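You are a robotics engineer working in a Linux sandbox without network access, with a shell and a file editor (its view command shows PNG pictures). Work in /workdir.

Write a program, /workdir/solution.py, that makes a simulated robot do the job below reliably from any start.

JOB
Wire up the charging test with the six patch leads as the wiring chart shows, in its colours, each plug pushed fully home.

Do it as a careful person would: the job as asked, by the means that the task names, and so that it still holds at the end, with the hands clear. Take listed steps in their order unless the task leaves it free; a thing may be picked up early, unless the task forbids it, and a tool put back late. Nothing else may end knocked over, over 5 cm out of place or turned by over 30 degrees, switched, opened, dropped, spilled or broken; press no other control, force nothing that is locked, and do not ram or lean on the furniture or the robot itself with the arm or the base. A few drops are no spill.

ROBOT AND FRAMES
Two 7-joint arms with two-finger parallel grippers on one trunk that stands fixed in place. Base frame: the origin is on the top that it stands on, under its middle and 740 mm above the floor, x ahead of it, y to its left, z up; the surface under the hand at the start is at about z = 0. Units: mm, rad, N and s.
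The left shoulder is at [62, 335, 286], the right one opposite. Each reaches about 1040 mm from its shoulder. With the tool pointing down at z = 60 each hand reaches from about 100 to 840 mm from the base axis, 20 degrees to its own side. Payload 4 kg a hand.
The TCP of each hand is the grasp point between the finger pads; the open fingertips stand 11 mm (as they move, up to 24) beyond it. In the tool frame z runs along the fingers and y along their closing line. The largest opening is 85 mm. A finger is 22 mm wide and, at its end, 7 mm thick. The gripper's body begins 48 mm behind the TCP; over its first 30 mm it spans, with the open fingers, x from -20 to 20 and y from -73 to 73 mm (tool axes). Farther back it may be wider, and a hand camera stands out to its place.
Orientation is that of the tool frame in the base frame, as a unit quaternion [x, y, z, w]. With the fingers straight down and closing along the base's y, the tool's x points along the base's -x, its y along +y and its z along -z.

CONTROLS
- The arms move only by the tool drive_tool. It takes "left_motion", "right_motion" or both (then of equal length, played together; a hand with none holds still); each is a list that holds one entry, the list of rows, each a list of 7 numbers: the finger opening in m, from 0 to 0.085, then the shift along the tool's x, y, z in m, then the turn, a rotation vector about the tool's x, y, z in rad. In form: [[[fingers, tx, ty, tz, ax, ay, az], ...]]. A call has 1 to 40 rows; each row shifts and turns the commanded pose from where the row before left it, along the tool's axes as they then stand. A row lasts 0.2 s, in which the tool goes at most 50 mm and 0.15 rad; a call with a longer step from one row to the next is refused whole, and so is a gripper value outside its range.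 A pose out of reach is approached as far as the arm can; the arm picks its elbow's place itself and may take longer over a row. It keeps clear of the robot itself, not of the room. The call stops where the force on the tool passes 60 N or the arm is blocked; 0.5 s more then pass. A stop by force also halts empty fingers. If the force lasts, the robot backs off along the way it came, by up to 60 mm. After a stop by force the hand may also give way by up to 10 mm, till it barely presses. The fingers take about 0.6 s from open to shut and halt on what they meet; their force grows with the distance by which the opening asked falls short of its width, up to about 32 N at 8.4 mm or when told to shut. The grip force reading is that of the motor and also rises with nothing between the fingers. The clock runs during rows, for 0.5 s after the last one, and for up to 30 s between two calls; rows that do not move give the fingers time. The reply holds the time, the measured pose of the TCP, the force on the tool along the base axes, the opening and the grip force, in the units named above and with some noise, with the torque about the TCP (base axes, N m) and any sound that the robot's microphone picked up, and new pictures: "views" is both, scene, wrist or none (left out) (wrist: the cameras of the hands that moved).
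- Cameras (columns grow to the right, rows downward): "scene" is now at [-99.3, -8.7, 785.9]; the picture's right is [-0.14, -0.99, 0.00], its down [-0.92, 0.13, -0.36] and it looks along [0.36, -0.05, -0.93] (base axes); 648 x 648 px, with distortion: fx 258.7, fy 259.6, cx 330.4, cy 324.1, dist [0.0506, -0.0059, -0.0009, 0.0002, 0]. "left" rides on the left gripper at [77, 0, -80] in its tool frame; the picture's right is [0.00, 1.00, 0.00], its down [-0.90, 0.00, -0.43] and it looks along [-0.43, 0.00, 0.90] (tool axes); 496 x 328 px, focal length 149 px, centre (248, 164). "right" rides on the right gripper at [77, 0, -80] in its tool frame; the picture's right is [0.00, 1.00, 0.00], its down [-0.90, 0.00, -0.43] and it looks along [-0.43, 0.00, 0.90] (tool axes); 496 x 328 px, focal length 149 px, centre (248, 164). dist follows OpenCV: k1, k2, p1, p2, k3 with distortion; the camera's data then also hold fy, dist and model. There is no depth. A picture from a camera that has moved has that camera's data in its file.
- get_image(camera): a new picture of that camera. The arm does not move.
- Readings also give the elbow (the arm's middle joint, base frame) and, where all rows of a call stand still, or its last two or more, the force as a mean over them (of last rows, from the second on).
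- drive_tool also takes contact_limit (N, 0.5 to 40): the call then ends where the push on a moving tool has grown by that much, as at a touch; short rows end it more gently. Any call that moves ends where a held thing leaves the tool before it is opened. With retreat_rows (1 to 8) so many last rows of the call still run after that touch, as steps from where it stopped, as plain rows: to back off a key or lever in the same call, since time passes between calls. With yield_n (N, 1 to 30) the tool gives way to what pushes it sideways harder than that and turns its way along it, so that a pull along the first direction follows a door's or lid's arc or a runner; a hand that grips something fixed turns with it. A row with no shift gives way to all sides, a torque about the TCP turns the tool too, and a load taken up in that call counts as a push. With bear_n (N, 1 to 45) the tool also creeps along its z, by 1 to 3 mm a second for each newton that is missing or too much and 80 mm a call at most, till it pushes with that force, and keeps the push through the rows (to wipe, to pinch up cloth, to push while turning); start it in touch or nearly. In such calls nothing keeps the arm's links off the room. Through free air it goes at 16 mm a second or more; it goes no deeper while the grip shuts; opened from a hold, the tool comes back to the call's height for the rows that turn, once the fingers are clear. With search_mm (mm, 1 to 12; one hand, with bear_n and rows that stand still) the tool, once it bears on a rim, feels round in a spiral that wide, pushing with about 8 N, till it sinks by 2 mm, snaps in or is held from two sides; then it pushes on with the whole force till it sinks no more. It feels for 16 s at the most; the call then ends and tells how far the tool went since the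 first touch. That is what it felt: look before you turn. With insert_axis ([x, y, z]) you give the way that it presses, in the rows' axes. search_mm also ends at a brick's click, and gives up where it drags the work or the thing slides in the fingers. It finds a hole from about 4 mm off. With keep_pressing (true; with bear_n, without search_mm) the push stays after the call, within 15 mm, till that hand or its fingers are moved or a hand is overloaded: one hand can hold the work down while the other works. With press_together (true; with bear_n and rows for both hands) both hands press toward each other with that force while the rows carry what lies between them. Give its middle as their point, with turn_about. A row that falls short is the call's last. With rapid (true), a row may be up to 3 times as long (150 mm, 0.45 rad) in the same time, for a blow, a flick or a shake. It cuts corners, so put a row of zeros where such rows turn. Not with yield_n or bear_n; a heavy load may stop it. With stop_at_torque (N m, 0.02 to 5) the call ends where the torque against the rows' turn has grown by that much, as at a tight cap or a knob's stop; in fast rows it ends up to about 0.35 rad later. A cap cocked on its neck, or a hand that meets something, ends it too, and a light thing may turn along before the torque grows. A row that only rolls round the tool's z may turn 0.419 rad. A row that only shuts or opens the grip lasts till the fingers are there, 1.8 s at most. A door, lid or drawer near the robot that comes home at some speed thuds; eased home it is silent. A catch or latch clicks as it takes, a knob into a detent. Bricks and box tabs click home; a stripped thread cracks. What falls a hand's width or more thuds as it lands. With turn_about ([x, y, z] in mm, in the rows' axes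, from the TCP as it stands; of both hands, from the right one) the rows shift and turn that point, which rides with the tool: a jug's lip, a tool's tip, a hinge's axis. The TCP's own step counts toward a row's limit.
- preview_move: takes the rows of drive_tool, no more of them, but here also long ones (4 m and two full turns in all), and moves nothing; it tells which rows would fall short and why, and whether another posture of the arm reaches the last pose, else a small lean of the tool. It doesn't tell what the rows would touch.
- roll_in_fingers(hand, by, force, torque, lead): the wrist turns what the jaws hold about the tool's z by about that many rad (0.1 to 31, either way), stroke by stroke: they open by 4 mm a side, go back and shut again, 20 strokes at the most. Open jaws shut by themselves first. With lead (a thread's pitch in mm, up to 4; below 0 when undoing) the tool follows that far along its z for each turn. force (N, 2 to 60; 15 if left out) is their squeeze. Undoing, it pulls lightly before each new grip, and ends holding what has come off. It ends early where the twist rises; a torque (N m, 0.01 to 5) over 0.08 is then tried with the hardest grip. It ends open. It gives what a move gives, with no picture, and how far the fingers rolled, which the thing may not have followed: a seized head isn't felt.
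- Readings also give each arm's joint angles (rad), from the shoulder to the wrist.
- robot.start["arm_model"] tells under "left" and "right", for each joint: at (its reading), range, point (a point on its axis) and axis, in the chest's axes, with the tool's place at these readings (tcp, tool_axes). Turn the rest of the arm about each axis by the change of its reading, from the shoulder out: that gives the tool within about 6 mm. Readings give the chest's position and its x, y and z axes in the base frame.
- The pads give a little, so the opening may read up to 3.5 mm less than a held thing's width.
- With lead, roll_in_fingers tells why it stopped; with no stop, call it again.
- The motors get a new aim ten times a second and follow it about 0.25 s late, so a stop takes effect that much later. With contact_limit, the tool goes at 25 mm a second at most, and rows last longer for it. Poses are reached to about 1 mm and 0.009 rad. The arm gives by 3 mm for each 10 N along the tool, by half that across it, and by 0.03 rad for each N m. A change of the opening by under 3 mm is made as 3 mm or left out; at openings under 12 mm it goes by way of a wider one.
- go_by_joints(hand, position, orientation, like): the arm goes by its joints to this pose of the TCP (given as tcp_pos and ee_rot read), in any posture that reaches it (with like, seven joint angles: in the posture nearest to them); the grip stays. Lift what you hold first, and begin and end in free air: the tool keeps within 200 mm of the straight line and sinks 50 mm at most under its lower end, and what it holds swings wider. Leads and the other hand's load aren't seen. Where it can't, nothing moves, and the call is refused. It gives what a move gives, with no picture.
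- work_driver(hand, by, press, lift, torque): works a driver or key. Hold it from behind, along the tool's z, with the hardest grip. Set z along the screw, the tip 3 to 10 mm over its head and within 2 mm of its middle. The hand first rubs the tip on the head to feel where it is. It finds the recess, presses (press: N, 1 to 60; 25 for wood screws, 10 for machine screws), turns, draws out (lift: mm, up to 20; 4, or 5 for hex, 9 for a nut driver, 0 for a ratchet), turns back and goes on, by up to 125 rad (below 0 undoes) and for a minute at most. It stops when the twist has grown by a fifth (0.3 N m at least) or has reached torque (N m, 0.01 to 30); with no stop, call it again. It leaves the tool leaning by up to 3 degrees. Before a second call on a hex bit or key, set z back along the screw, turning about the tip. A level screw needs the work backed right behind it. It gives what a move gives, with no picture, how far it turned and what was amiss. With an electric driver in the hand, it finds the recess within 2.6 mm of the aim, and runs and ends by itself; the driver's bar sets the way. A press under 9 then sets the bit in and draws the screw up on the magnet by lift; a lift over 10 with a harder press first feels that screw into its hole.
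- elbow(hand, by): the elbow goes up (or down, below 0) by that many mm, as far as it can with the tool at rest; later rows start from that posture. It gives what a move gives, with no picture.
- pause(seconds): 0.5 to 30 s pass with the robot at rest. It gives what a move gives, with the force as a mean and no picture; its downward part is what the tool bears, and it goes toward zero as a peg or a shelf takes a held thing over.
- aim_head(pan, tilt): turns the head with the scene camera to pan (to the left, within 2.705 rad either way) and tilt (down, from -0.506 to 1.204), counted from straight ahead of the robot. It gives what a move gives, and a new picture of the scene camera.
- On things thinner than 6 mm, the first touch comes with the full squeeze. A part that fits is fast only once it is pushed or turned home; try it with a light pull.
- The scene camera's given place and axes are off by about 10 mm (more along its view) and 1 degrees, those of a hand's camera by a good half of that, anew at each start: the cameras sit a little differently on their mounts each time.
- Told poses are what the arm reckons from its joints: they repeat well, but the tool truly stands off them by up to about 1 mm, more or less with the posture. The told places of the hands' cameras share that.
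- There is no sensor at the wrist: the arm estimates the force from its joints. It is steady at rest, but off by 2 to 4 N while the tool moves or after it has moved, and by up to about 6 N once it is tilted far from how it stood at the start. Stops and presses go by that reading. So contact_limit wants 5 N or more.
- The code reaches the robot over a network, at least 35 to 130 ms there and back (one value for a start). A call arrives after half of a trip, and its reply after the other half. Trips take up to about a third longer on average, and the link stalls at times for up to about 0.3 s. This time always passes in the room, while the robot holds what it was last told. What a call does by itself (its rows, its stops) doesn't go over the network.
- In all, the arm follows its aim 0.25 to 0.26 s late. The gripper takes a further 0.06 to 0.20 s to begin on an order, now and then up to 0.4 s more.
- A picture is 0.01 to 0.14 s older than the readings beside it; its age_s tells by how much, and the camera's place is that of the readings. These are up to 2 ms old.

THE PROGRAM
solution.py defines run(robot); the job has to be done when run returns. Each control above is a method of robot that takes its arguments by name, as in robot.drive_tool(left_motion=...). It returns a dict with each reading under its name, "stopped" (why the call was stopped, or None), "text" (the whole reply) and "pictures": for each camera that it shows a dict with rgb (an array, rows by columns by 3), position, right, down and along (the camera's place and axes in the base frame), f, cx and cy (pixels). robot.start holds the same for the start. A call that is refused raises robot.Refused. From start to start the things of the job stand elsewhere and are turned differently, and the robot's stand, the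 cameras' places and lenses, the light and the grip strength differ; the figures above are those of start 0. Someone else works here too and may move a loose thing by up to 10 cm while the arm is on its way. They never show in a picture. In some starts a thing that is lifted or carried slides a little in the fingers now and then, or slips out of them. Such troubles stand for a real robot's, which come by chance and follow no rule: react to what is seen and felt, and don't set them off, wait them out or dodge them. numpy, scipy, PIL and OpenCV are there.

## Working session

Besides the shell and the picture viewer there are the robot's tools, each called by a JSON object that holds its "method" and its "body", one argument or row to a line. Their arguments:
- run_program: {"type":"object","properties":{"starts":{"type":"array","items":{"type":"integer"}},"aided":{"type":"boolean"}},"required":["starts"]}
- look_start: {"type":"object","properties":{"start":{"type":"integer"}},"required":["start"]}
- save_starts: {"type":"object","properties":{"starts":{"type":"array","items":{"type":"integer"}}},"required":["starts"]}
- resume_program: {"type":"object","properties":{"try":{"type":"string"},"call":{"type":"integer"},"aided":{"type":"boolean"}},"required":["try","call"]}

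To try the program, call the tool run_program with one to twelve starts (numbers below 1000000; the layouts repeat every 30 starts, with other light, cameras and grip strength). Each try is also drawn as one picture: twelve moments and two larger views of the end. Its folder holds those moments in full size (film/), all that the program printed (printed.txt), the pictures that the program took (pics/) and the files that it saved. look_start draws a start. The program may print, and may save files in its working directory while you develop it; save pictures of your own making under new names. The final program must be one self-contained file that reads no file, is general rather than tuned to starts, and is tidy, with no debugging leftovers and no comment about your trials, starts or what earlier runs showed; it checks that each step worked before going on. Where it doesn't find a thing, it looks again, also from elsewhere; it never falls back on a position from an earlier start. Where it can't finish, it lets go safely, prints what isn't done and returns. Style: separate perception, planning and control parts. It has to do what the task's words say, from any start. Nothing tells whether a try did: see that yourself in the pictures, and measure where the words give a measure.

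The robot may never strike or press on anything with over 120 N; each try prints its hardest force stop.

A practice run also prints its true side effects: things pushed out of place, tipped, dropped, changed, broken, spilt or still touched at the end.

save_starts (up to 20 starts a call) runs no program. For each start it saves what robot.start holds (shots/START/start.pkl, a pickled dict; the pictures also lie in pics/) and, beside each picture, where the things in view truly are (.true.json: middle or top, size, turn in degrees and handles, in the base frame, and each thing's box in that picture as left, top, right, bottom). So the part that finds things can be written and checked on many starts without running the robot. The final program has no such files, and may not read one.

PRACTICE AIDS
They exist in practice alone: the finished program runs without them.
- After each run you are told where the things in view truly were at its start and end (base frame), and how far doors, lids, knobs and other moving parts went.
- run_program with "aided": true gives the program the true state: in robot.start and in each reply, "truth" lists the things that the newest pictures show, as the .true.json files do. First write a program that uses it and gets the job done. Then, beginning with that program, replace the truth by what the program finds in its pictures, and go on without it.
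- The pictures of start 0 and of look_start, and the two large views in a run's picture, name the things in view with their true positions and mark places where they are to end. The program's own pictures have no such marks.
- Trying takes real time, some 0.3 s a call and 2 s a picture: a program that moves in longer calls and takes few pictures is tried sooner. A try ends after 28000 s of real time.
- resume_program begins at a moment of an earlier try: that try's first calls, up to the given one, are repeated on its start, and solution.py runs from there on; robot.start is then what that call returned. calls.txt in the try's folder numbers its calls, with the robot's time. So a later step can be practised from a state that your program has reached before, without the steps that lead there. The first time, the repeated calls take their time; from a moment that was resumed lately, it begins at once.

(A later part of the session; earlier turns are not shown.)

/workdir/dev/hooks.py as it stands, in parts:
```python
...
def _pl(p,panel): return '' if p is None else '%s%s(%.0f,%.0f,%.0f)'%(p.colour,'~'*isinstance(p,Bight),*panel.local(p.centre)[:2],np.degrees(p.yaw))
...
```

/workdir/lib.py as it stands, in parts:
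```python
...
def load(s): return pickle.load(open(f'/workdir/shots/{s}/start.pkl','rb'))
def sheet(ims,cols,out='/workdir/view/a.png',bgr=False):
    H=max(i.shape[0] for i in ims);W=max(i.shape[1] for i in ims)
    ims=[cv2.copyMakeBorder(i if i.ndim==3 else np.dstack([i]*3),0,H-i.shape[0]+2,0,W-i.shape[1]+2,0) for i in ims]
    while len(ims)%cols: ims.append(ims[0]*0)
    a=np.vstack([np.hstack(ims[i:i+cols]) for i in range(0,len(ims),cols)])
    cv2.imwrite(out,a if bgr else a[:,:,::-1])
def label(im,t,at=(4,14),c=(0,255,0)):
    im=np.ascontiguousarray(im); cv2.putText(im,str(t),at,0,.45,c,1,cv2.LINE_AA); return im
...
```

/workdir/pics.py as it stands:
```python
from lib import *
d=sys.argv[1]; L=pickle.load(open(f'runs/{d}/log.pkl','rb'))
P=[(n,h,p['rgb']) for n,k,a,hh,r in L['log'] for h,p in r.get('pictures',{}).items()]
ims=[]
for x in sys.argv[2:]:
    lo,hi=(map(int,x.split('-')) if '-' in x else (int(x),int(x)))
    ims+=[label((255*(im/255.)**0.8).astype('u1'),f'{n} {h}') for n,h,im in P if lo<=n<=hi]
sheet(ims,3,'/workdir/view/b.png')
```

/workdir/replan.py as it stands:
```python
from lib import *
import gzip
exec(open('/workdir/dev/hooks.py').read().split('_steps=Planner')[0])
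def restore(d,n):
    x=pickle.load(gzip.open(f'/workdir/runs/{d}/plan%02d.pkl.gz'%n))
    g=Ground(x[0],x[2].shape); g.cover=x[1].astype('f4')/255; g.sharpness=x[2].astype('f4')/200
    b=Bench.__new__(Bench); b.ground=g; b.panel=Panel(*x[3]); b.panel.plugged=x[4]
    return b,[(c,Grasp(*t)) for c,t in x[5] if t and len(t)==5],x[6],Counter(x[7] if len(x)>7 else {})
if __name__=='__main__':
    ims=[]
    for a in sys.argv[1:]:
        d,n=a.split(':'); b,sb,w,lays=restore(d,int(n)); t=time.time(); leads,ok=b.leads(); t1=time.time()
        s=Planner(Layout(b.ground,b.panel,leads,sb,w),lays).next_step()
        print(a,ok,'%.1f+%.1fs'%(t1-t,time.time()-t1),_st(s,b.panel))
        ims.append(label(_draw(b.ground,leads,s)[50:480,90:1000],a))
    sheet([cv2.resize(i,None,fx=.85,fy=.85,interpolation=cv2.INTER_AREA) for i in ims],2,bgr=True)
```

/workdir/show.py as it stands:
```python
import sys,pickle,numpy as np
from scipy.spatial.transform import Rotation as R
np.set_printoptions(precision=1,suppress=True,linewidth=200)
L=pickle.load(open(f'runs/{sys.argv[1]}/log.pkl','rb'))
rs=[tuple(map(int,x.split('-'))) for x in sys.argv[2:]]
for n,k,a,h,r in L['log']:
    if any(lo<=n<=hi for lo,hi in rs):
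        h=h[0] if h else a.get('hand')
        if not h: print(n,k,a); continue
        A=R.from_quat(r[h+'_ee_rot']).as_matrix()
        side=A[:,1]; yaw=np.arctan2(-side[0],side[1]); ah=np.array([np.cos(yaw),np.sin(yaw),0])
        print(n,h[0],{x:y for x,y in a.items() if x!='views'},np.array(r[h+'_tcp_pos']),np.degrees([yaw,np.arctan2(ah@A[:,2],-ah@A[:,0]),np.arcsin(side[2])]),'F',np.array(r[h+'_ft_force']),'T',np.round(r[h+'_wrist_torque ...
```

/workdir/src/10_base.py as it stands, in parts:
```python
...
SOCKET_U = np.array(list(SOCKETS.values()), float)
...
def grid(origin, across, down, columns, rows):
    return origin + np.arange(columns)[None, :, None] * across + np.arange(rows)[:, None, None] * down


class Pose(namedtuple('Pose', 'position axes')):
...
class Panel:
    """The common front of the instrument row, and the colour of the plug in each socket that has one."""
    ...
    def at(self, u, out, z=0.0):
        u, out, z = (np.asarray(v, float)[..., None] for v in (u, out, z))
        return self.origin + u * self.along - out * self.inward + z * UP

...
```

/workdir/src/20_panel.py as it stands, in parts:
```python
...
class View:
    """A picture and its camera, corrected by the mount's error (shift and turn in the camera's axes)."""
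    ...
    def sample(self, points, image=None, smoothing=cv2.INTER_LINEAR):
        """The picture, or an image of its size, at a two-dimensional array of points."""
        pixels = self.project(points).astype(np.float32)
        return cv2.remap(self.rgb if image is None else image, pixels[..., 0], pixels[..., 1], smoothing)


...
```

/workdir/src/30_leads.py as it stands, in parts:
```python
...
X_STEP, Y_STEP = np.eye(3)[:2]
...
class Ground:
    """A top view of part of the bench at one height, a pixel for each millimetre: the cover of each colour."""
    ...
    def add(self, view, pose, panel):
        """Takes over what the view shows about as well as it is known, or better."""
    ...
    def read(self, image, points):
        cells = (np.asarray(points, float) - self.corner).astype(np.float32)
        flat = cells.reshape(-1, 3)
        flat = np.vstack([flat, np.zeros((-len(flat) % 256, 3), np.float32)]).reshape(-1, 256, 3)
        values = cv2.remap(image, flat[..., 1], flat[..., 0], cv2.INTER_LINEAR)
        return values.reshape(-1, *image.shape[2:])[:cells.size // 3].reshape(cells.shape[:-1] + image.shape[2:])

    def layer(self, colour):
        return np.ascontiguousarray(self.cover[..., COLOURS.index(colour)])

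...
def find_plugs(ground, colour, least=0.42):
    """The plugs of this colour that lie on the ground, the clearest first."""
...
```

View /workdir/view/c.png

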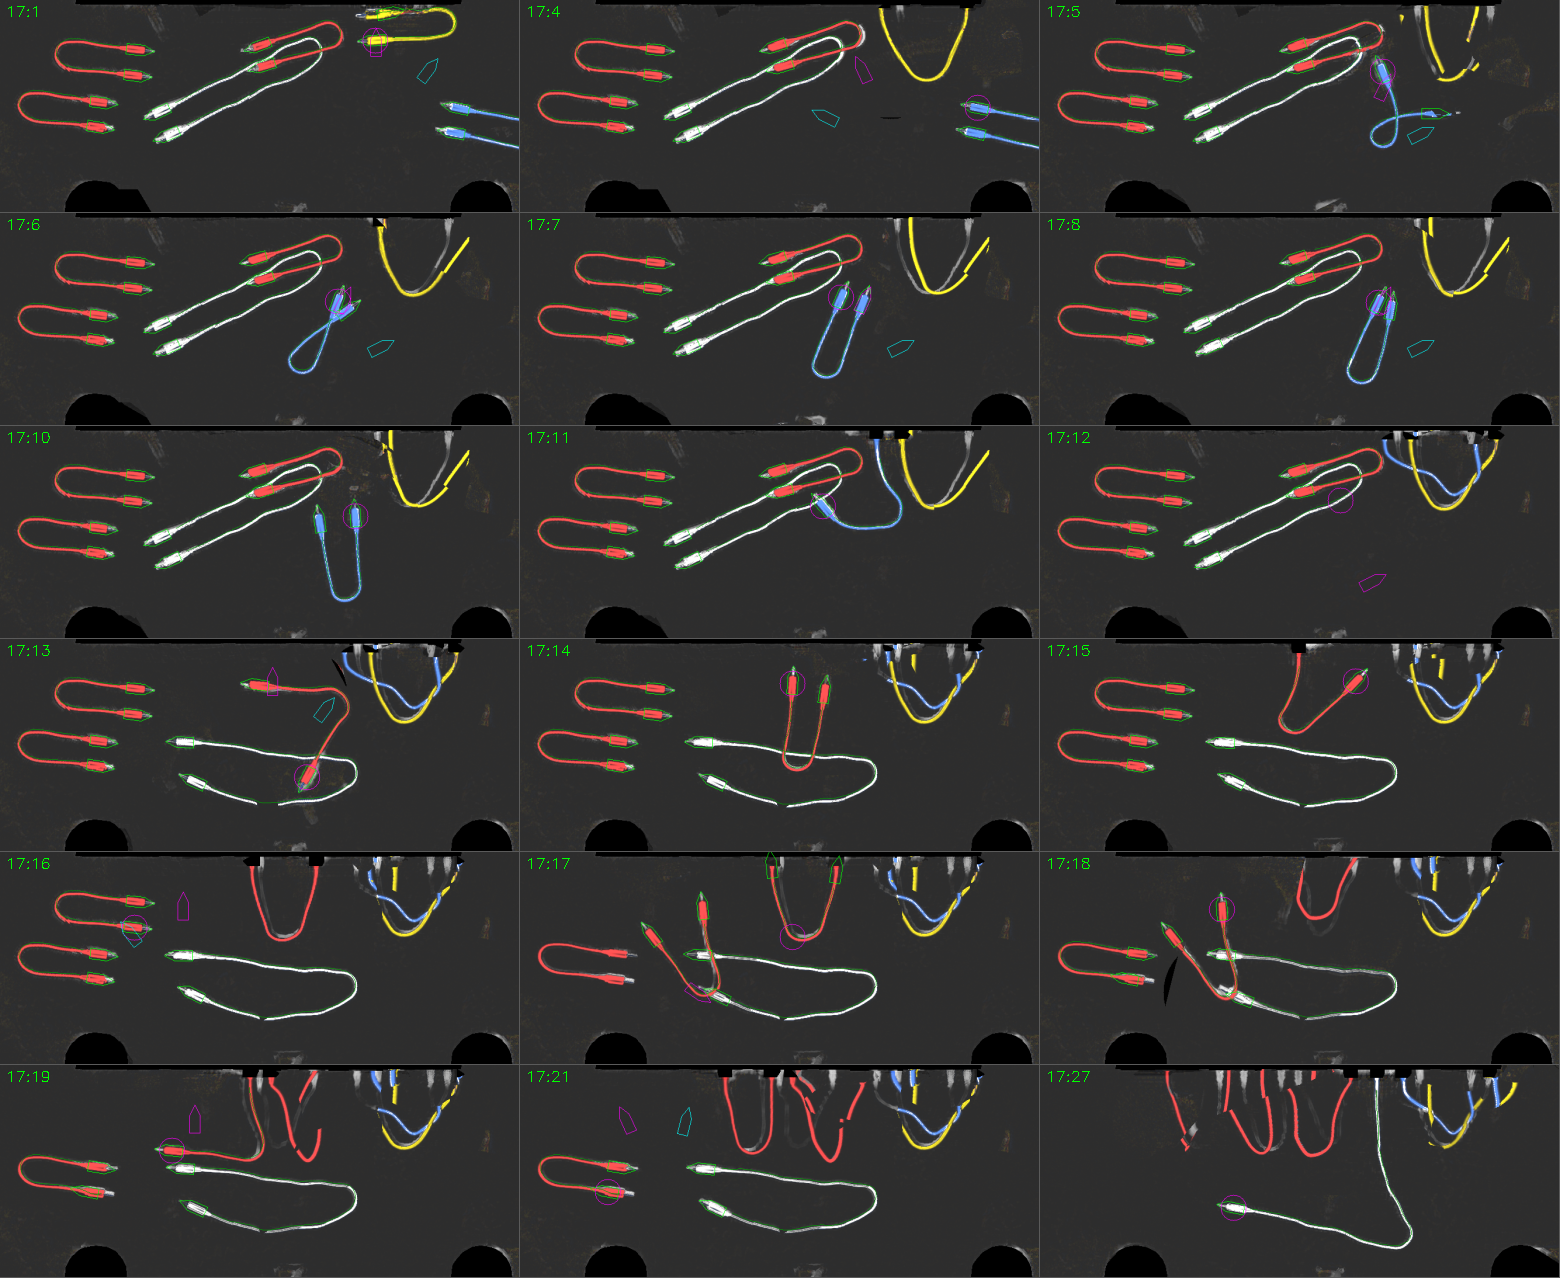

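View /workdir/view/a.png

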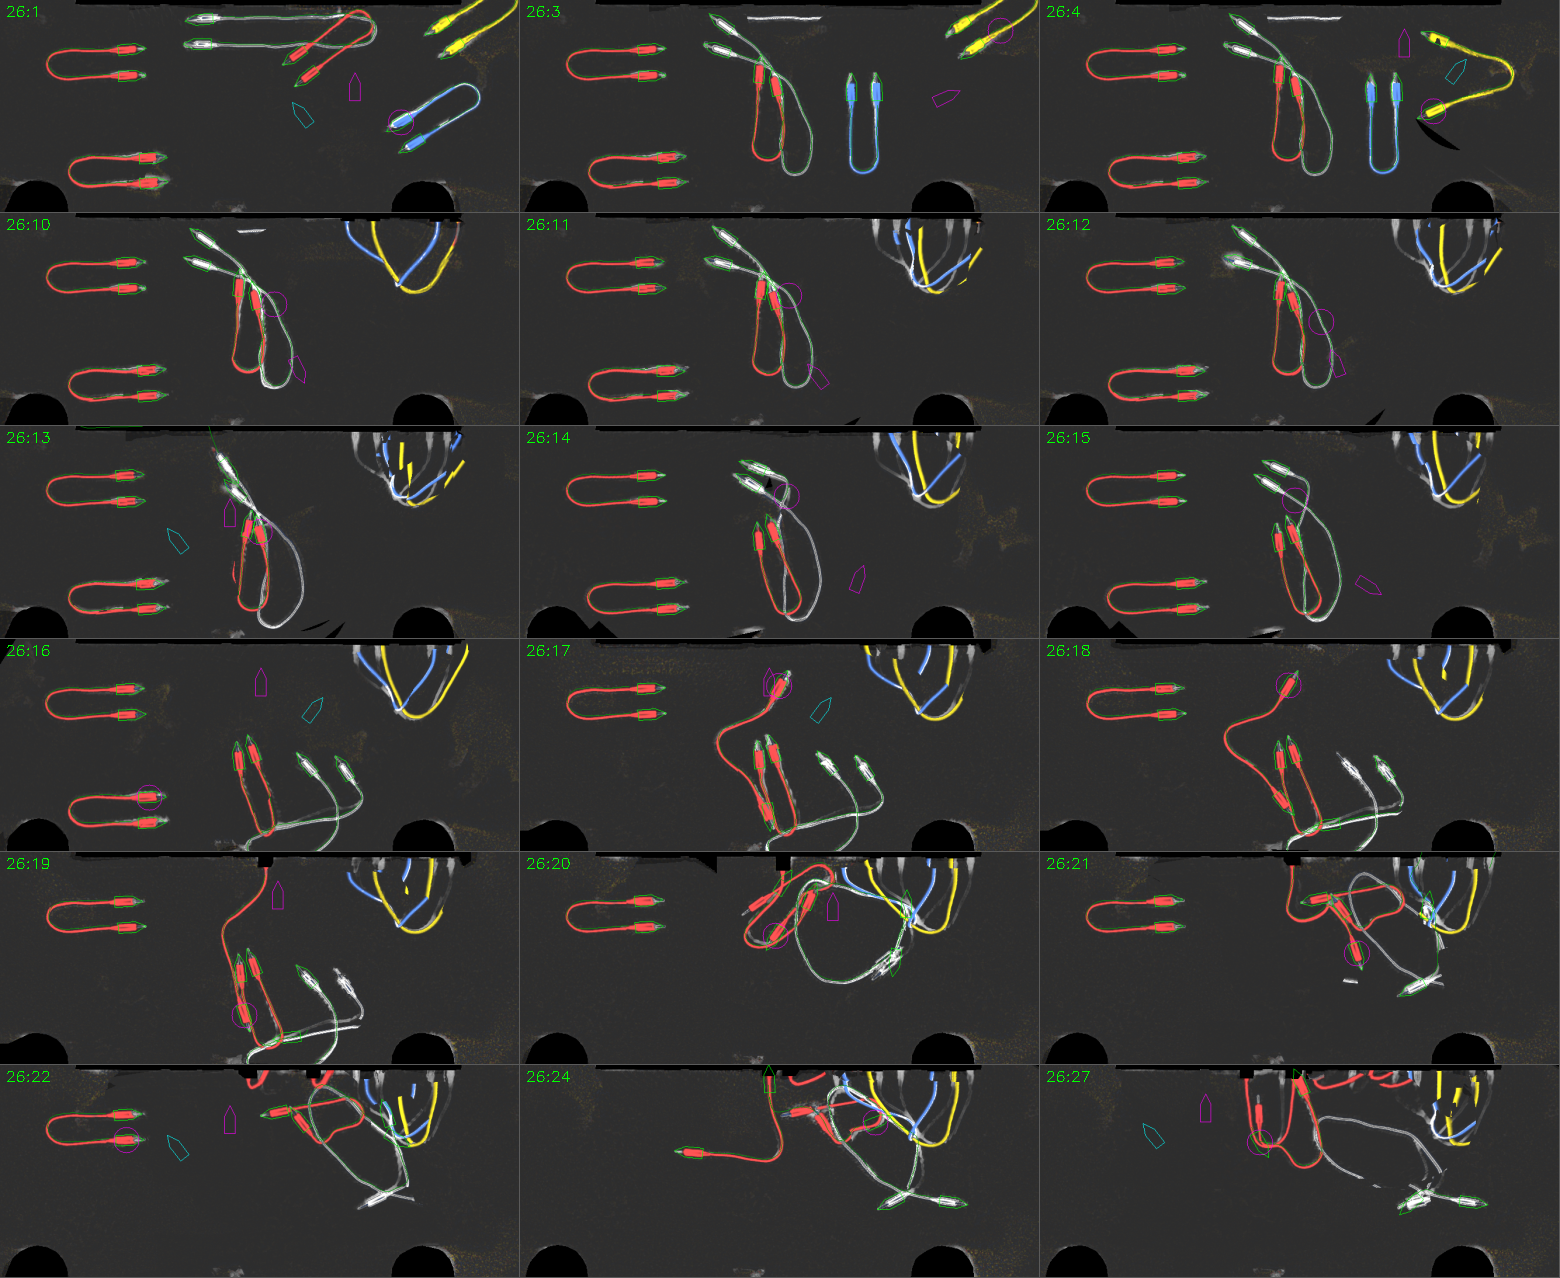

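```bash
cd /workdir && python3 - <<'E'
from lib import *
ims=[]
for d in ('018_start17','018_start26'):
    L=pickle.load(open(f'runs/{d}/log.pkl','rb'))
    for n,k,a,hh,r in L['log']:
        for h,p in r.get('pictures',{}).items():
            if h!='scene' and abs(r[h+'_tcp_pos'][2]-245)<3 and r[h+'_gripper_width']<14:
                ims.append(label((255*(p['rgb']/255.)**0.8).astype('u1'),f'{d[9:]}:{n} {h}'))
print(len(ims))
sheet(ims[:15],3,'/workdir/view/b.png')
E
python3 show.py 018_start17 146-156
```

```text
17
146 l {} [295.1 -92.2 245. ] [21.8  0.   0. ] F [ 0.2  2.7 -0.3] T [-0.36, 0.11, -0.02] 12.0 [] 
148 l {} [ 252.1 -114.4  244.1] [-25.3   0.   -0.1] F [ 1.8  1.5 -1.8] T [-0.23, 0.31, -0.03] 12.0 [] 
149 l {} [ 252.6 -114.3  244.2] [-25.1   0.   -0.1] F [ 1.8  1.2 -1.7] T [-0.21, 0.32, -0.06] 12.0 [] 
150 l {} [265.9 -91.5  73.8] [-25.1  -0.1  -0.1] F [2.3 2.4 1. ] T [-0.24, 0.31, 0.04] 12.0 [] 
151 l {} [264.7 -91.6  36.2] [-25.2   0.   -0.2] F [0.6 5.1 8.5] T [-0.36, 0.22, 0.03] 12.0 [] 
152 l {} [263.9 -92.6  35.8] [-25.   -0.3  -0.1] F [-2.   7.4 17.4] T [-0.36, 0.41, -0.03] 12.0 [] 
153 l {} [265.3 -91.3  35.8] [-25.1   0.    0. ] F [-2.5  8.7 25.7] T [-0.29, 0.29, -0.02] 12.0 [] 
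154 l {'contact_limit': 20} [265.3 -91.3  35.8] [-25.1   0.    0. ] F [-2.5  8.7 25.6] T [-0.29, 0.28, -0.03] 12.0 [] 
155 l {'contact_limit': 6} [265.8 -90.9  36.1] [-25.1   0.4  -0. ] F [ 2.9  2.  -0.1] T [-0.24, 0.29, 0.12] 12.0 [] stopped in row 2 (left ha
156 l {} [267.1 -90.8  35.8] [-25.1   0.3   0.1] F [ 2.2  2.1 -1.5] T [-0.24, 0.31, 0.09] 26.4 [] 
```

View /workdir/view/b.png

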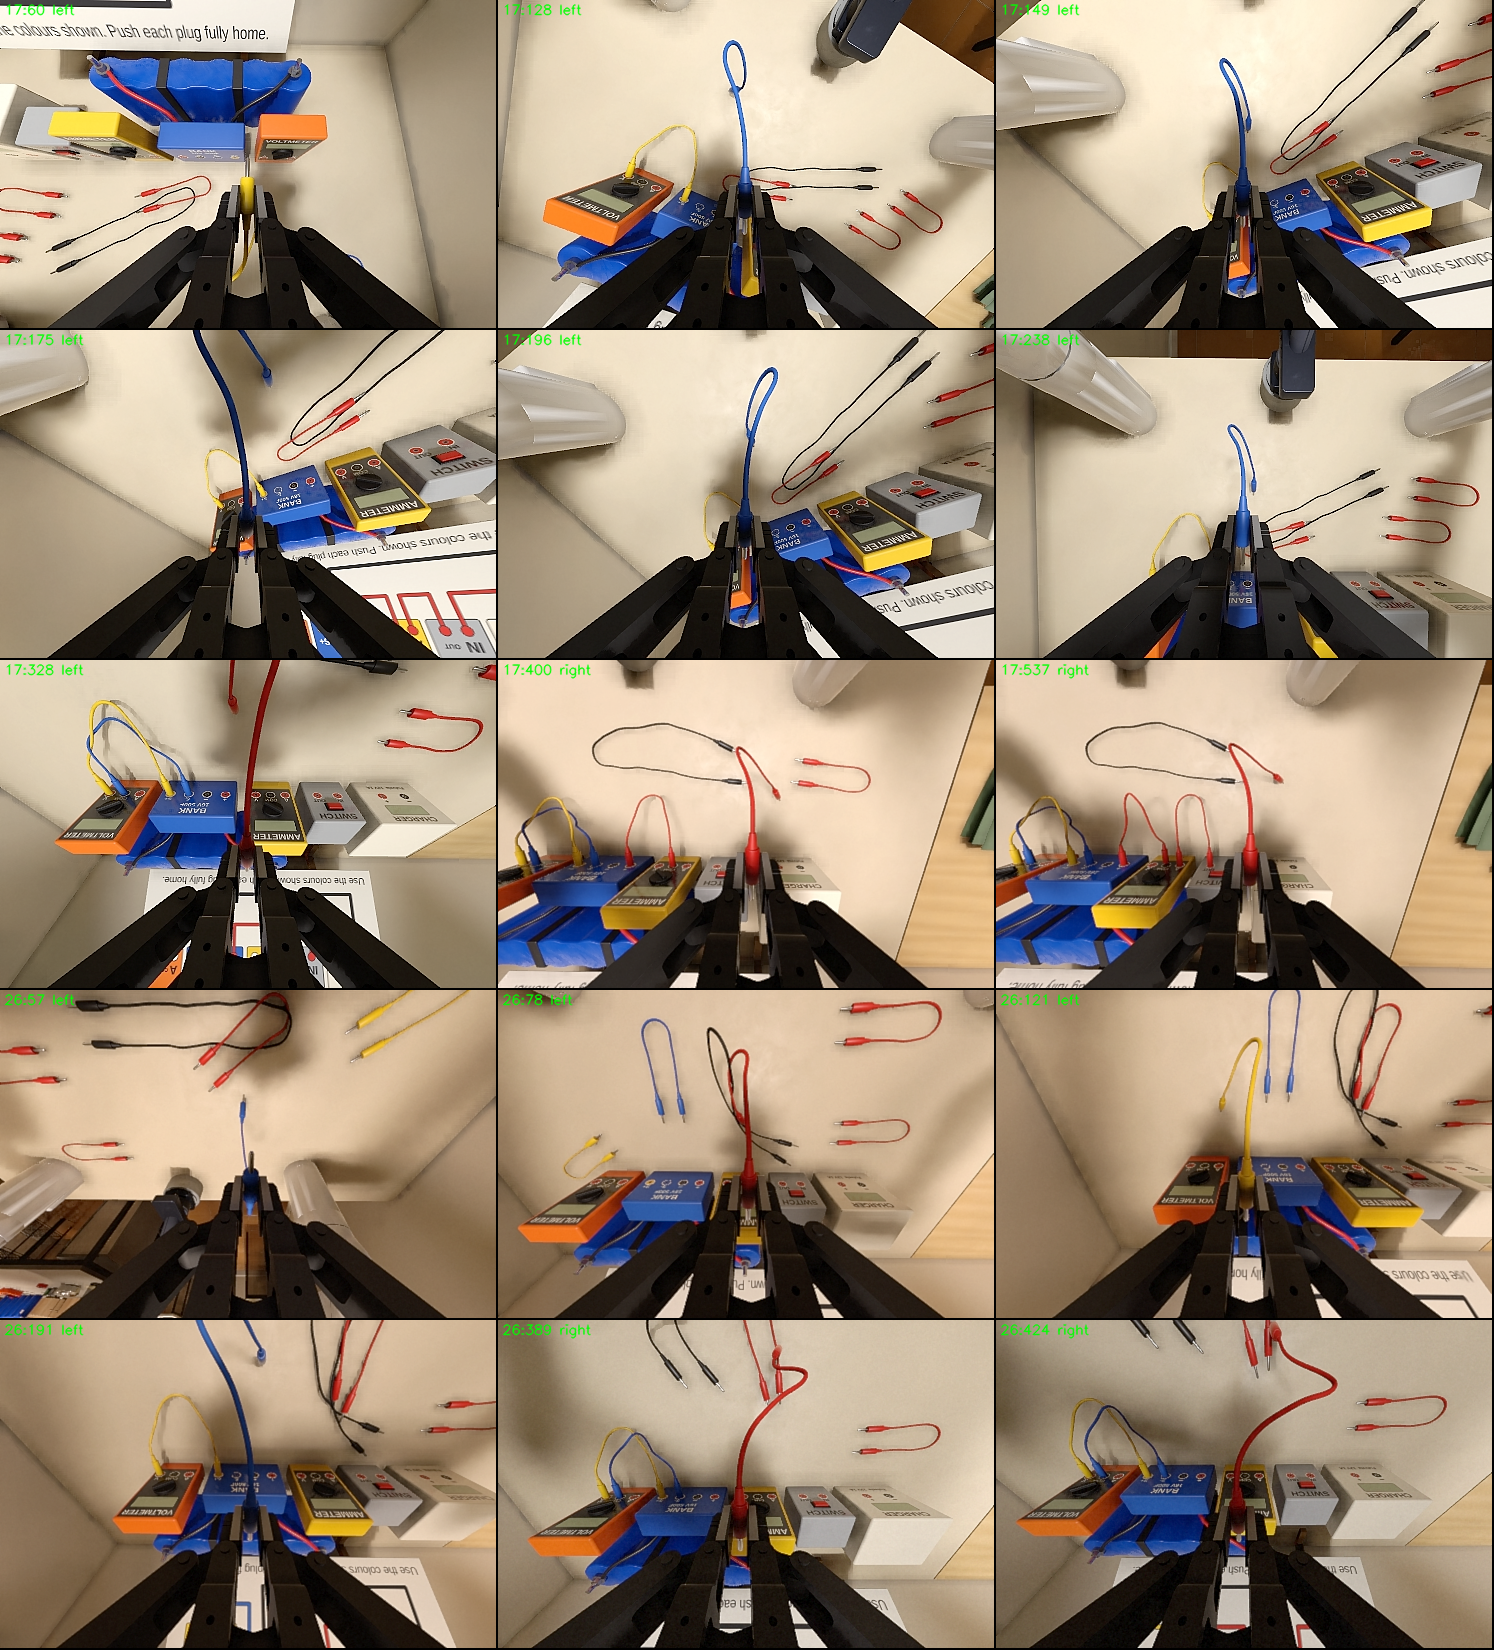

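```bash
cd /workdir && cat lib.py | head -40; python3 - <<'E'
from lib import *
T=pickle.load(open('truth30.pkl','rb')); print(type(T), T[0][0] if not isinstance(T[0],dict) else T[0].keys())
E
```

```text
import glob,pickle,json,sys,time,os
for _f in sorted(glob.glob('/workdir/src/[0-9]*.py')): exec(compile(open(_f).read(),_f,'exec'))
np.set_printoptions(precision=2,suppress=True,linewidth=170)
def load(s): return pickle.load(open(f'/workdir/shots/{s}/start.pkl','rb'))
def sheet(ims,cols,out='/workdir/view/a.png',bgr=False):
    H=max(i.shape[0] for i in ims);W=max(i.shape[1] for i in ims)
    ims=[cv2.copyMakeBorder(i if i.ndim==3 else np.dstack([i]*3),0,H-i.shape[0]+2,0,W-i.shape[1]+2,0) for i in ims]
    while len(ims)%cols: ims.append(ims[0]*0)
    a=np.vstack([np.hstack(ims[i:i+cols]) for i in range(0,len(ims),cols)])
    cv2.imwrite(out,a if bgr else a[:,:,::-1])
def label(im,t,at=(4,14),c=(0,255,0)):
    im=np.ascontiguousarray(im); cv2.putText(im,str(t),at,0,.45,c,1,cv2.LINE_AA); return im
PAL=np.array([[255,40,40],[255,230,0],[60,120,255],[255,255,255]],np.float32)
def draw_ground(g,leads=(),singles=(),crop=None):
    im=np.clip(g.cover@PAL+(g.sharpness>0)[...,None]*np.array([30,30,30])+(g.sharpness>.45)[...,None]*15,0,255).astype('u1')
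    px=lambda p:np.round((np.asarray(p)-g.corner)[...,1::-1]).astype(np.int32)
    for l in leads:
        if l.cord is not None: cv2.polylines(im,[px(l.cord[::3])+[0,5]],False,(0,200,0),1)
    for p,c in [(p,(0,255,0)) for l in leads for p in l.plugs]+[(p,(255,0,255)) for p in singles]:
        cv2.polylines(im,[px(p.at([REAR,FRONT,TIP,FRONT,REAR],[8,8,0,-8,-8]))],True,c,1)
    im=np.ascontiguousarray(im[::-1,::-1])
    for p in [p for l in leads for p in l.plugs]+list(singles):
        q=np.array(im.shape[1::-1])-px(p.centre)
        cv2.putText(im,'%d'%(p.score*100),(int(q[0])-8,int(q[1])-9),0,.35,(0,255,255))
    return im
<class 'dict'> [417.5 215. ]
```

```bash
cd /workdir && cat > tops.py <<'E'
from lib import *
T=pickle.load(open('truth30.pkl','rb'))
ims=[]
for s in range(30):
    S=load(s); v=View(S['pictures']['scene']); p=Panel(*T[s][0],0)
    k=1/0.4
    pts=grid(p.at(-130,-10,3),p.along*k,-p.inward*k,int(900/k),int(400/k))
    im=v.sample(pts,smoothing=cv2.INTER_CUBIC).astype('f4'); im=np.clip(im/np.percentile(im,80,axis=(0,1))*200,0,255).astype('u1')
    for t in T[s][1]:
        pass
    for u in SOCKET_U: cv2.circle(im,(int((u+130)/k),3),2,(0,255,0),-1)
    ims.append(label(im,s))
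sheet(ims,4)
E
python3 tops.py
```

```text
(no output)
```

View /workdir/view/a.png

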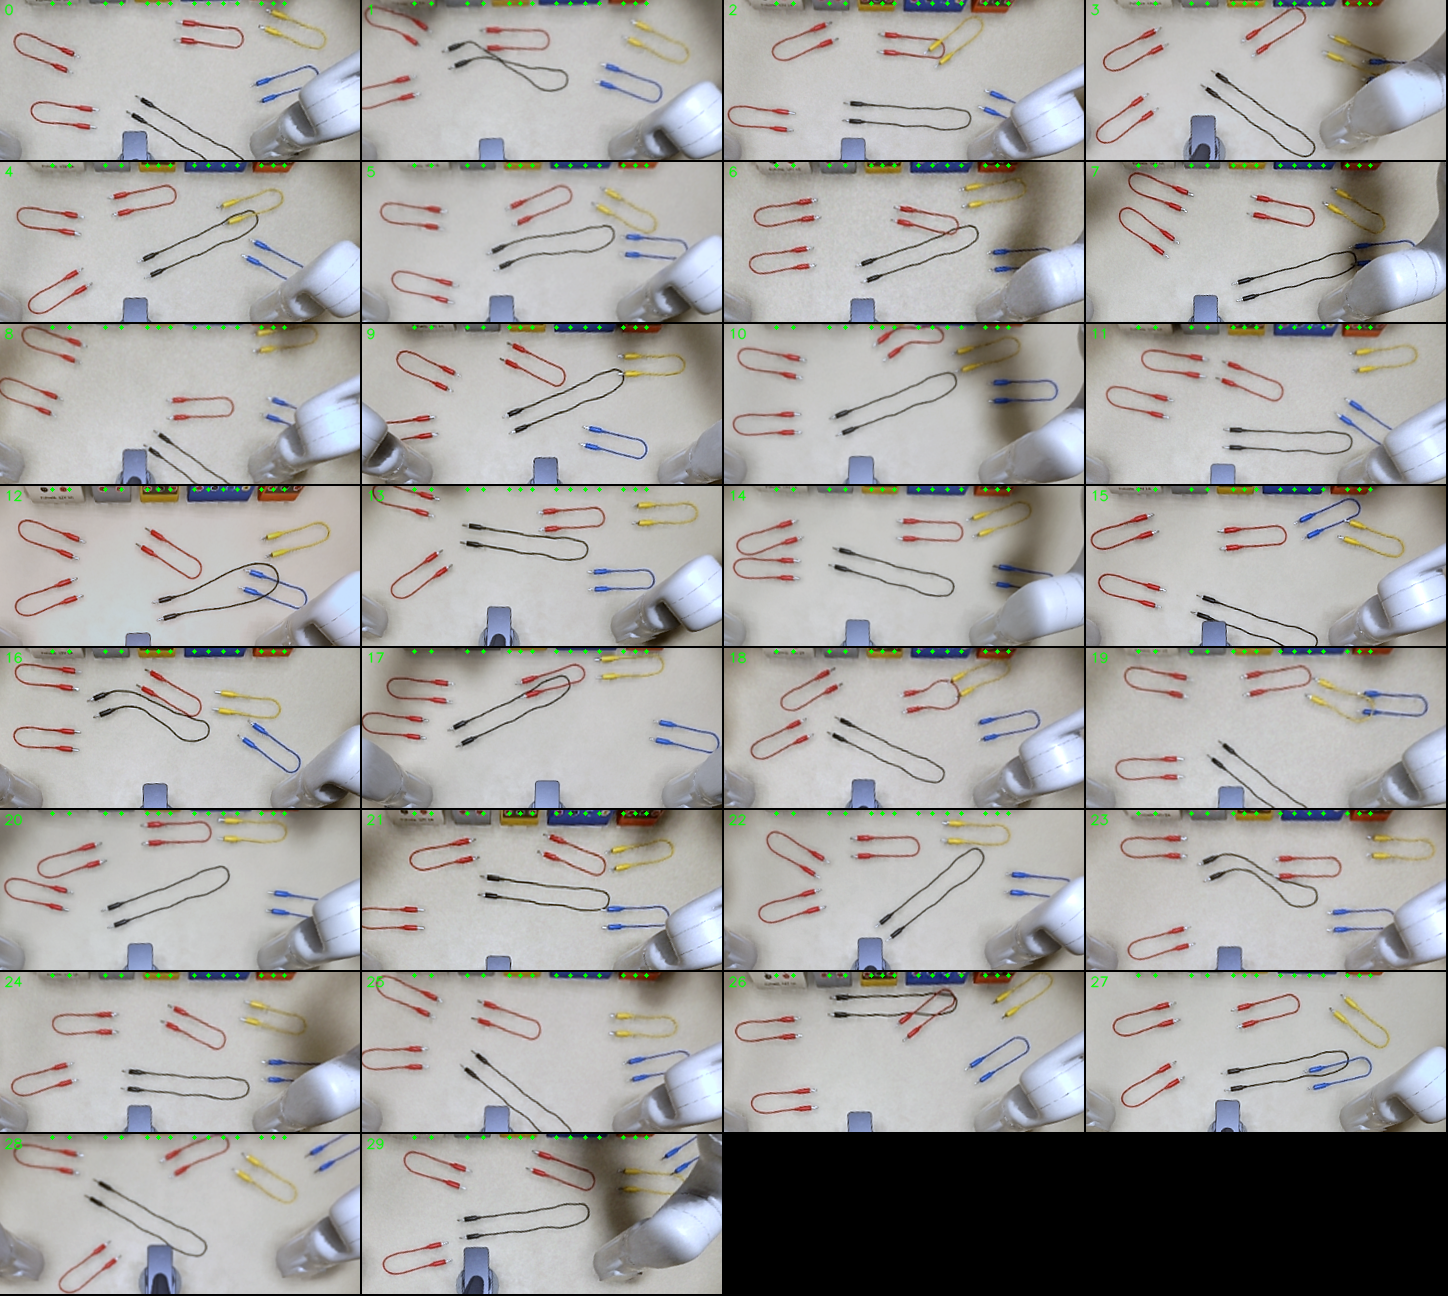

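```bash
cd /workdir && python3 - <<'E'
from lib import *
ims=[]
for d,ns in (('018_start26',[(68,70),(251,254),(267,270),(376,389)]),('018_start17',[(411,418),(420,426),(659,664),(673,675),(722,723)])):
    L=pickle.load(open(f'runs/{d}/log.pkl','rb'))
    print(d,[(n,r['heard']) for n,k,a,hh,r in L['log'] if r.get('heard') and r['heard']!='snap'])
    for n,k,a,hh,r in L['log']:
        for h,p in r.get('pictures',{}).items():
            if any(lo<=n<=hi for lo,hi in ns):
                ims.append(label((255*(p['rgb']/255.)**0.8).astype('u1'),f'{d[9:]}:{n} {h}'))
print(len(ims))
sheet(ims[:15],3,'/workdir/view/b.png')
E
python3 show.py 018_start26 256-259 381-390;  python3 show.py 018_start17 416-423
```

```text
018_start26 [(684, 'thud')]
018_start17 []
12
256 l {'contact_limit': 6} [273.4 -71.9  29.5] [ 25.4 -23.9   0.1] F [ 0.2  0.2 -0.2] T [-0.08, -0.02, 0.08] 25.7 [] stopped in row 12 (left h
257 l {} [273.4 -70.8  31.2] [ 25.4 -23.9  -0.1] F [-0.1 -0.4 -2.2] T [-0.06, 0.03, 0.1] 25.7 [] 
258 l {'contact_limit': 6} [273.6 -71.1  29.1] [ 25.4 -23.9   0.1] F [-0.3  0.4 -0.1] T [-0.15, -0.07, 0.09] 25.7 [] stopped in row 4 (left ha
259 l {} [273.3 -70.9  30.6] [ 25.4 -23.9  -0.1] F [ 0.   0.2 -1.6] T [-0.23, -0.04, 0.11] 25.7 [] 
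382 r {} [152.8 142.3  69.3] [-86.   -0.   -0.2] F [0.3 0.5 0.2] T [0.06, -0.11, 0.14] 26.1 [] 
383 r {} [153.2 141.3  39.3] [-86.   -0.   -0.2] F [0.5 1.8 2. ] T [-0.39, 0.06, 0.2] 26.1 [] 
384 r {'contact_limit': 6} [154.1 141.1  23.9] [-86.   -0.   -0.2] F [-0.3  1.3  1.5] T [-0.33, -0.22, 0.04] 26.1 [] stopped in row 14 (right 
385 r {} [154.2 141.3  24.4] [-85.5  -0.1  -0.1] F [0.3 1.4 2. ] T [-0.38, -0.18, 0.08] 11.9 [] 
386 r {} [152.4 140.8 245. ] [-85.5  -0.   -0.2] F [ 0.3  0.8 -0.4] T [-0.07, 0.0, -0.17] 11.9 [] 
388 r {} [337.1 -78.9 245. ] [-0.3  0.2  0. ] F [ 0.1  2.  -0.3] T [-0.45, -0.03, -0.09] 11.9 [] 
389 r {} [336.8 -78.7 244.9] [-0.5  0.2 -0.1] F [-0.1  2.3 -0.2] T [-0.51, -0.09, -0.08] 11.9 [] 
390 r {} [338.8 -53.   73.1] [-0.   0.1 -0.1] F [ 0.   1.7 -0.1] T [-0.39, 0.02, 0.12] 11.9 [] 
416 r {'contact_limit': 6} [283.3  27.   23.6] [-124.6    0.     0. ] F [-0.8 -0.5  0.6] T [-0.07, -0.07, -0.04] 25.6 [] stopped in row 14 (right 
417 r {} [283.6  27.   23.8] [-124.6    0.     0. ] F [ 0.8 -0.2  0.7] T [0.0, -0.12, -0.08] 2.1 [] 
419 r {} [291.4  80.7  50.7] [-119.4    0.8    8.2] F [  7.3 -10.8  -1.5] T [-0.23, -0.08, 0.03] 2.1 [] stopped in row 10 (right 
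420 r {'contact_limit': 20} [291.7  80.3  50.5] [-119.5    0.7    8.2] F [ 7.  -9.7 -1.1] T [-0.24, 0.14, 0.01] 2.1 [] 
421 r {'contact_limit': 6} [295.7  76.8  25.2] [-119.8    0.9    8.6] F [ 1.4 -2.5  0.3] T [-0.4, -0.41, 0.0] 1.5 [] stopped in row 7 (right h
422 r {} [296.3  75.9  26.3] [-119.8    0.7    8.5] F [-1.   2.4  0.9] T [-0.11, -0.15, -0.1] 25.6 [] 
423 r {'contact_limit': 25} [298.3  73.8 113.1] [-120.1    1.4    8.4] F [  9.6  -4.5 -12.7] T [-0.38, 0.15, -0.1] 26.8 [] 
```

View /workdir/view/b.png

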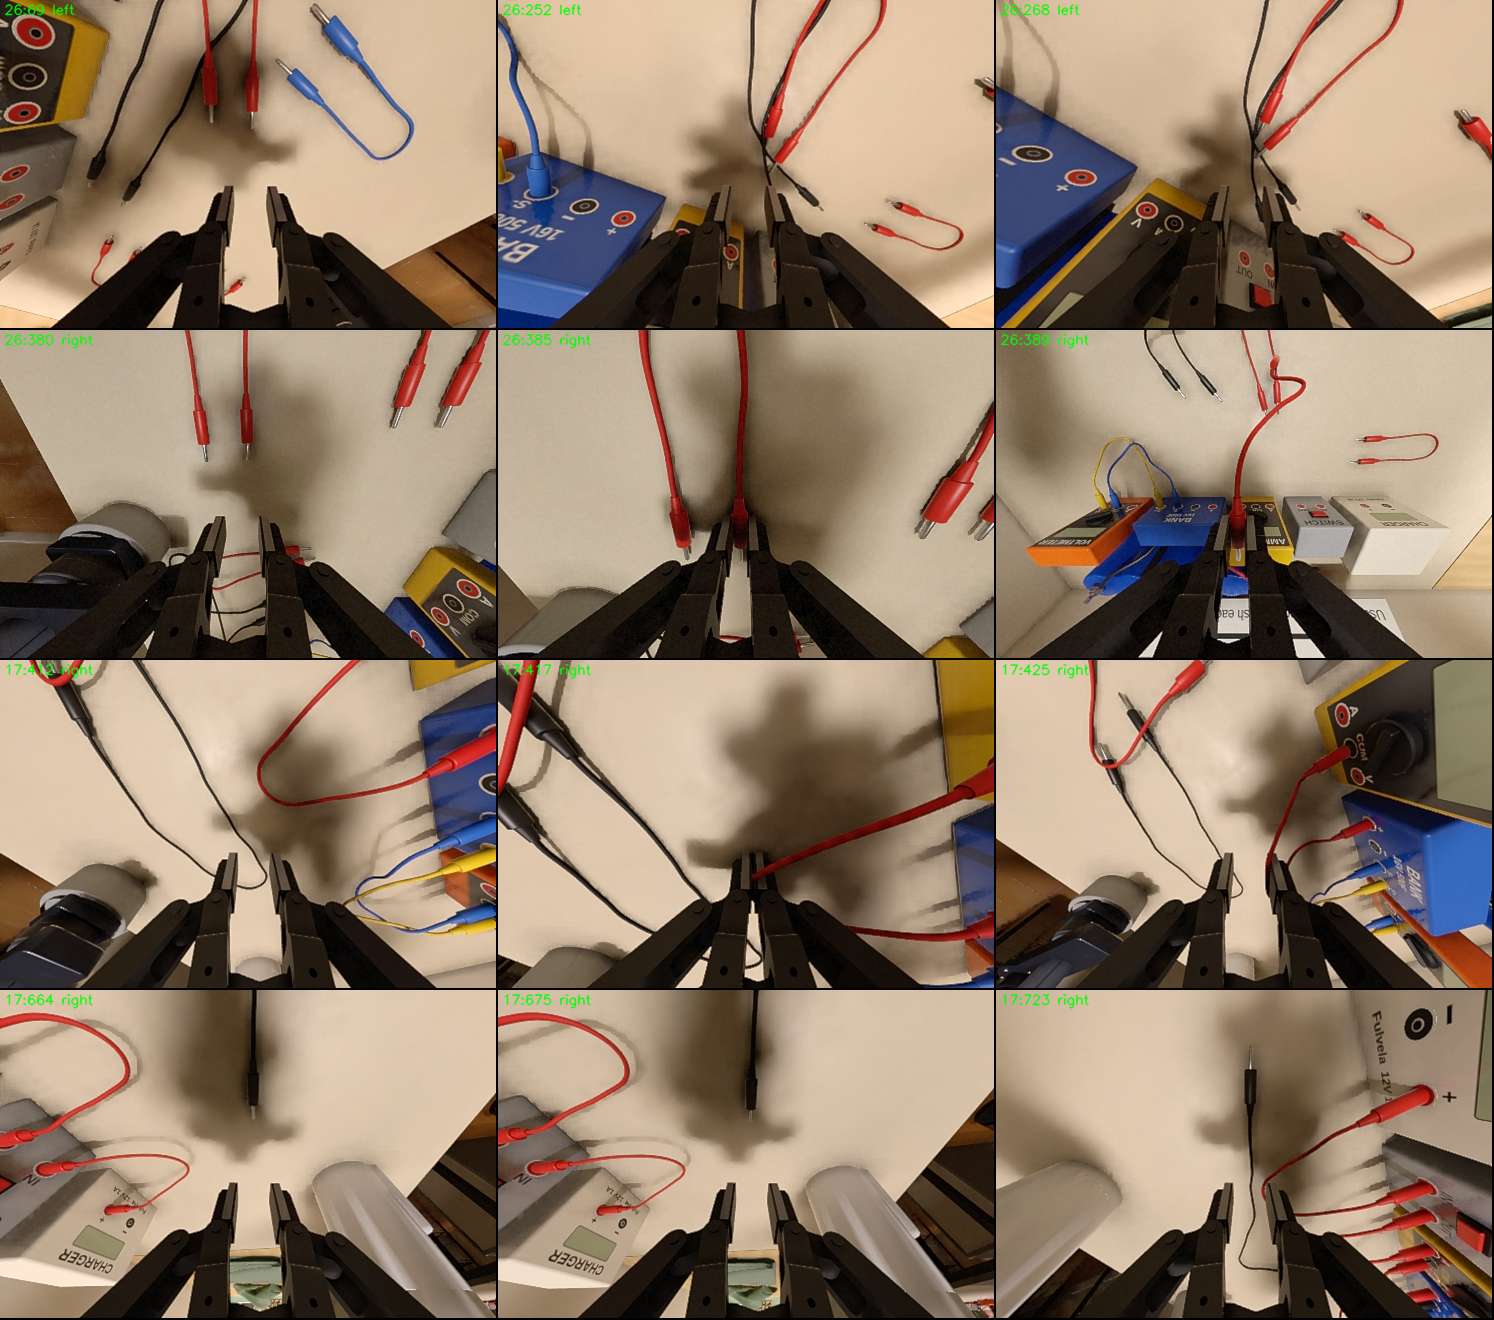

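```bash
cd /workdir && for s in 0 3 17 26; do awk '/face/{if(n)printf "%s:%d ",f,n; f=$4;n=0} /probe/{if($0~/\] 3 /)n++} END{print f":"n}' runs/018_start$s/notes.txt; done; sed -n '/^\[723 /,$p' runs/018_start26/notes.txt | cut -c1-120 | head -30; python3 show.py 018_start26 310-312 468-471 503-505;  python3 pics.py 018_start26 730-740 311-313 470-472 504-506
```

```text
0.72:1 0.03:1 0.26:1 0.47:1 0.46:1 0.36:1 -0.48:1 -0.24:1 0.86:1 0.89:1 1.36:1 1.15:1
-0.39:1 -0.21:1 0.55:2 0.98:1 1.5:2
0.45:1 0.43:1 0.37:1 0.65:1 0.83:1 0.77:1 0.52:2 0.2:1 -0.16:2 -0.16:1 0.1:1 1.1:1
0.97:1 -0.01:1 -0.45:1 0.85:1 0.1:1 0.09:1 -0.0:1 0.02:1 1.42:12
[723 1343] PLAN 30 0.5s 12 Insert 9.1 red(109,76,20) right/0/22/0 -> charger +
[733 1383]    held 11.6 dz 0.1
[737 1390]    face 1.42
[740 1393]    probe [0 0] 3 -0.03 [-0.05 -0.35] [-5.4  0.5  2.8]
[743 1397]    probe [0.  1.8] 3 -0.07 [-0.13  1.25] [-4.5  1.9  0.5]
[746 1400]    probe [ 0.  -1.8] 3 0.11 [-0.66 -2.63] [-5.9 -0.3  1.6]
[749 1403]    probe [1.6 0.8] 3 0.15 [1.35 0.  ] [-6.2  0.5  1.2]
[752 1406]    probe [-1.6  0.8] 3 0.05 [-1.72  0.  ] [-4.4 -0.7  1.4]
[755 1410]    probe [0.  3.6] 3 0.61 [-0.39  3.53] [-2.7  0.1  1.5]
[758 1413]    probe [ 1.6 -1. ] 3 -0.26 [ 1.53 -1.03] [-4.8  0.2  0.4]
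[761 1416]    probe [-1.6 -1. ] 3 0.09 [-2.19 -1.52] [-4.2 -0.7  0.9]
[764 1420]    probe [ 0.  -3.6] 3 0.34 [ 0.23 -3.67] [-4.   0.7  1.5]
[767 1423]    probe [1.4 2.8] 3 1.21 [0.16 4.07] [-3.3  1.7  2.5]
[768 1424]    probe [1.4 2.8] 6.5 1.2 [0.09 3.99] [-7.7  0.5  3.5]
[771 1428]    probe [-1.4  2.8] 3 -0.16 [-1.59  2.7 ] [-5.  -1.3  1.3]
[774 1431]    probe [0.  5.4] 3 2.05 [-0.06  4.94] [-2.2  3.6 -2. ]
[775 1432]    probe [0.  5.4] 6.5 4.0 [-0.36  4.64] [-4.1  2.2 -1.4]
[777 1437]    push 18 11.6 [0.14 4.45]  11.9
[778 1441]    push 28 14.14 [-0.15  2.61]  11.9
[779 1441]    REFUSED drive_tool 42 is not a number from 0.5 to 40
[779 1441] END 8
310 l {} [242.2 -49.8 245.5] [ 14.8 -23.9  -0. ] F [-0.3  0.  -3. ] T [-0.16, 0.06, 0.02] 11.2 [] 
312 l {} [247.5 -36.9 245.3] [ 12.2 -23.9  -0.2] F [-0.7 -0.5 -2.3] T [-0.08, -0.18, 0.09] 11.6 [] stopped in row 2 (left ha
468 r {} [338.  -81.5  32.8] [ 0.1 12.1  0.2] F [-0.9  0.4  0.9] T [-0.11, -0.11, 0.01] 11.9 [] 
469 r {'contact_limit': 6} [337.6 -81.   26. ] [-0.4 12.2  0.2] F [ 0.  -0.5  2.5] T [0.18, -0.07, 0.08] 11.2 [] stopped in row 8 (right h
470 r {} [337.6 -80.8  27.5] [-0.4 12.2  0.2] F [ 0.4 -0.1  1. ] T [0.05, 0.1, -0.05] 11.6 [] stopped in row 1 (right h
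471 r {} [337.6 -80.8  27.5] [-0.4 12.2  0.2] F [ 0.5 -0.1  1. ] T [0.05, 0.11, -0.05] 25.7 [] 
503 l {} [285.  -47.1  24.4] [111.1  -0.1   0.1] F [-1.8  0.3  8.5] T [-0.09, 0.24, 0.0] 11.2 [] 
505 l {} [ 315.4 -127.3   90.5] [16.4  0.1 -0. ] F [ 0.5  2.  -1.3] T [-0.3, 0.22, 0.09] 11.2 [] stopped in row 17 (left h
```

View /workdir/view/b.png

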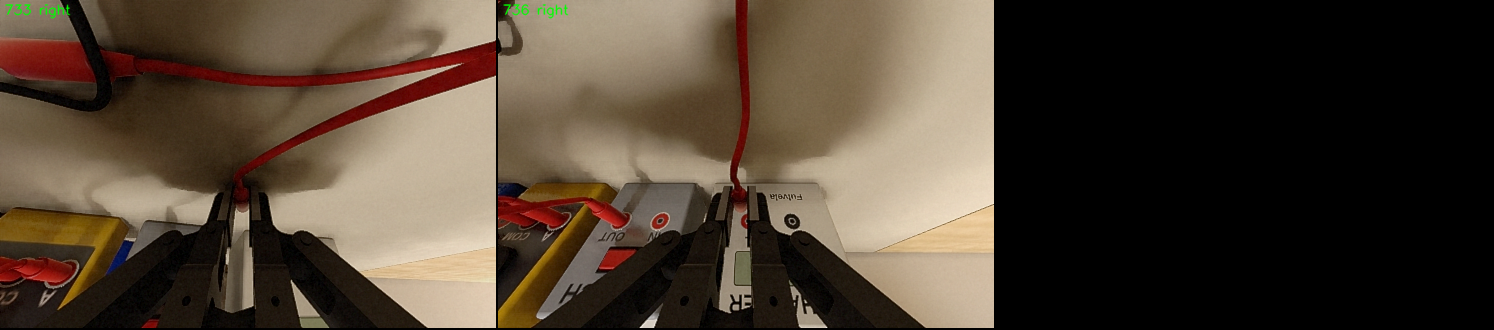

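```bash
cd /workdir && cat > t1.py <<'E'
from replan import *
for a in ['018_start17:17','018_start0:7','018_start0:9','018_start0:10','018_start26:24','018_start26:27','018_start17:21','018_start17:31','018_start17:24']:
    d,n=a.split(':'); b,sb,w,lays=restore(d,int(n))
    c={'0':'yellow'}.get(d[9:],'black' if n=='31' else 'red')
    print(a,[(_pl(p,b.panel)[len(c):],round(float(p.score),2),round(float(b.ground.read(b.ground.sharpness,p.at(np.arange(-18,12,3))).min()),2)) for p in find_plugs(b.ground,c)])
L=pickle.load(open('runs/018_start17/log.pkl','rb')); panel=Panel(*L['panel']); ims=[]
for n,k,a,hh,r in L['log']:
    if n in (664,675):
        v=View(r['pictures']['right'],L['mounts']['right']); pose=Pose(np.array(r['right_tcp_pos']),Rotation.from_quat(r['right_ee_rot']).as_matrix())
        g=Ground([*(panel.at(152,241)[:2]-90),6],(180,180)); g.add(v,pose,panel)
        print([(_pl(p,panel),p.score) for p in find_plugs(g,'black',0.1)])
        im=v.sample(grid(g.corner,Y_STEP,X_STEP,180,180)); print(im[90,60:120:4,1],im[60:120:4,90])
        ims+=[cv2.resize(i,None,fx=2,fy=2) for i in ((255*(im/255)**.6).astype('u1'),(g.layer('black')*255).astype('u1'))]
sheet(ims,4)
E
python3 t1.py
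```

```text
Traceback (most recent call last):
  File "/workdir/t1.py", line 5, in <module>
    print(a,[(_pl(p,b.panel)[len(c):],round(float(p.score),2),round(float(b.ground.read(b.ground.sharpness,p.at(np.arange(-18,12,3))).min()),2)) for p in find_plugs(b.ground,c)])
              ^^^
NameError: name '_pl' is not defined
```

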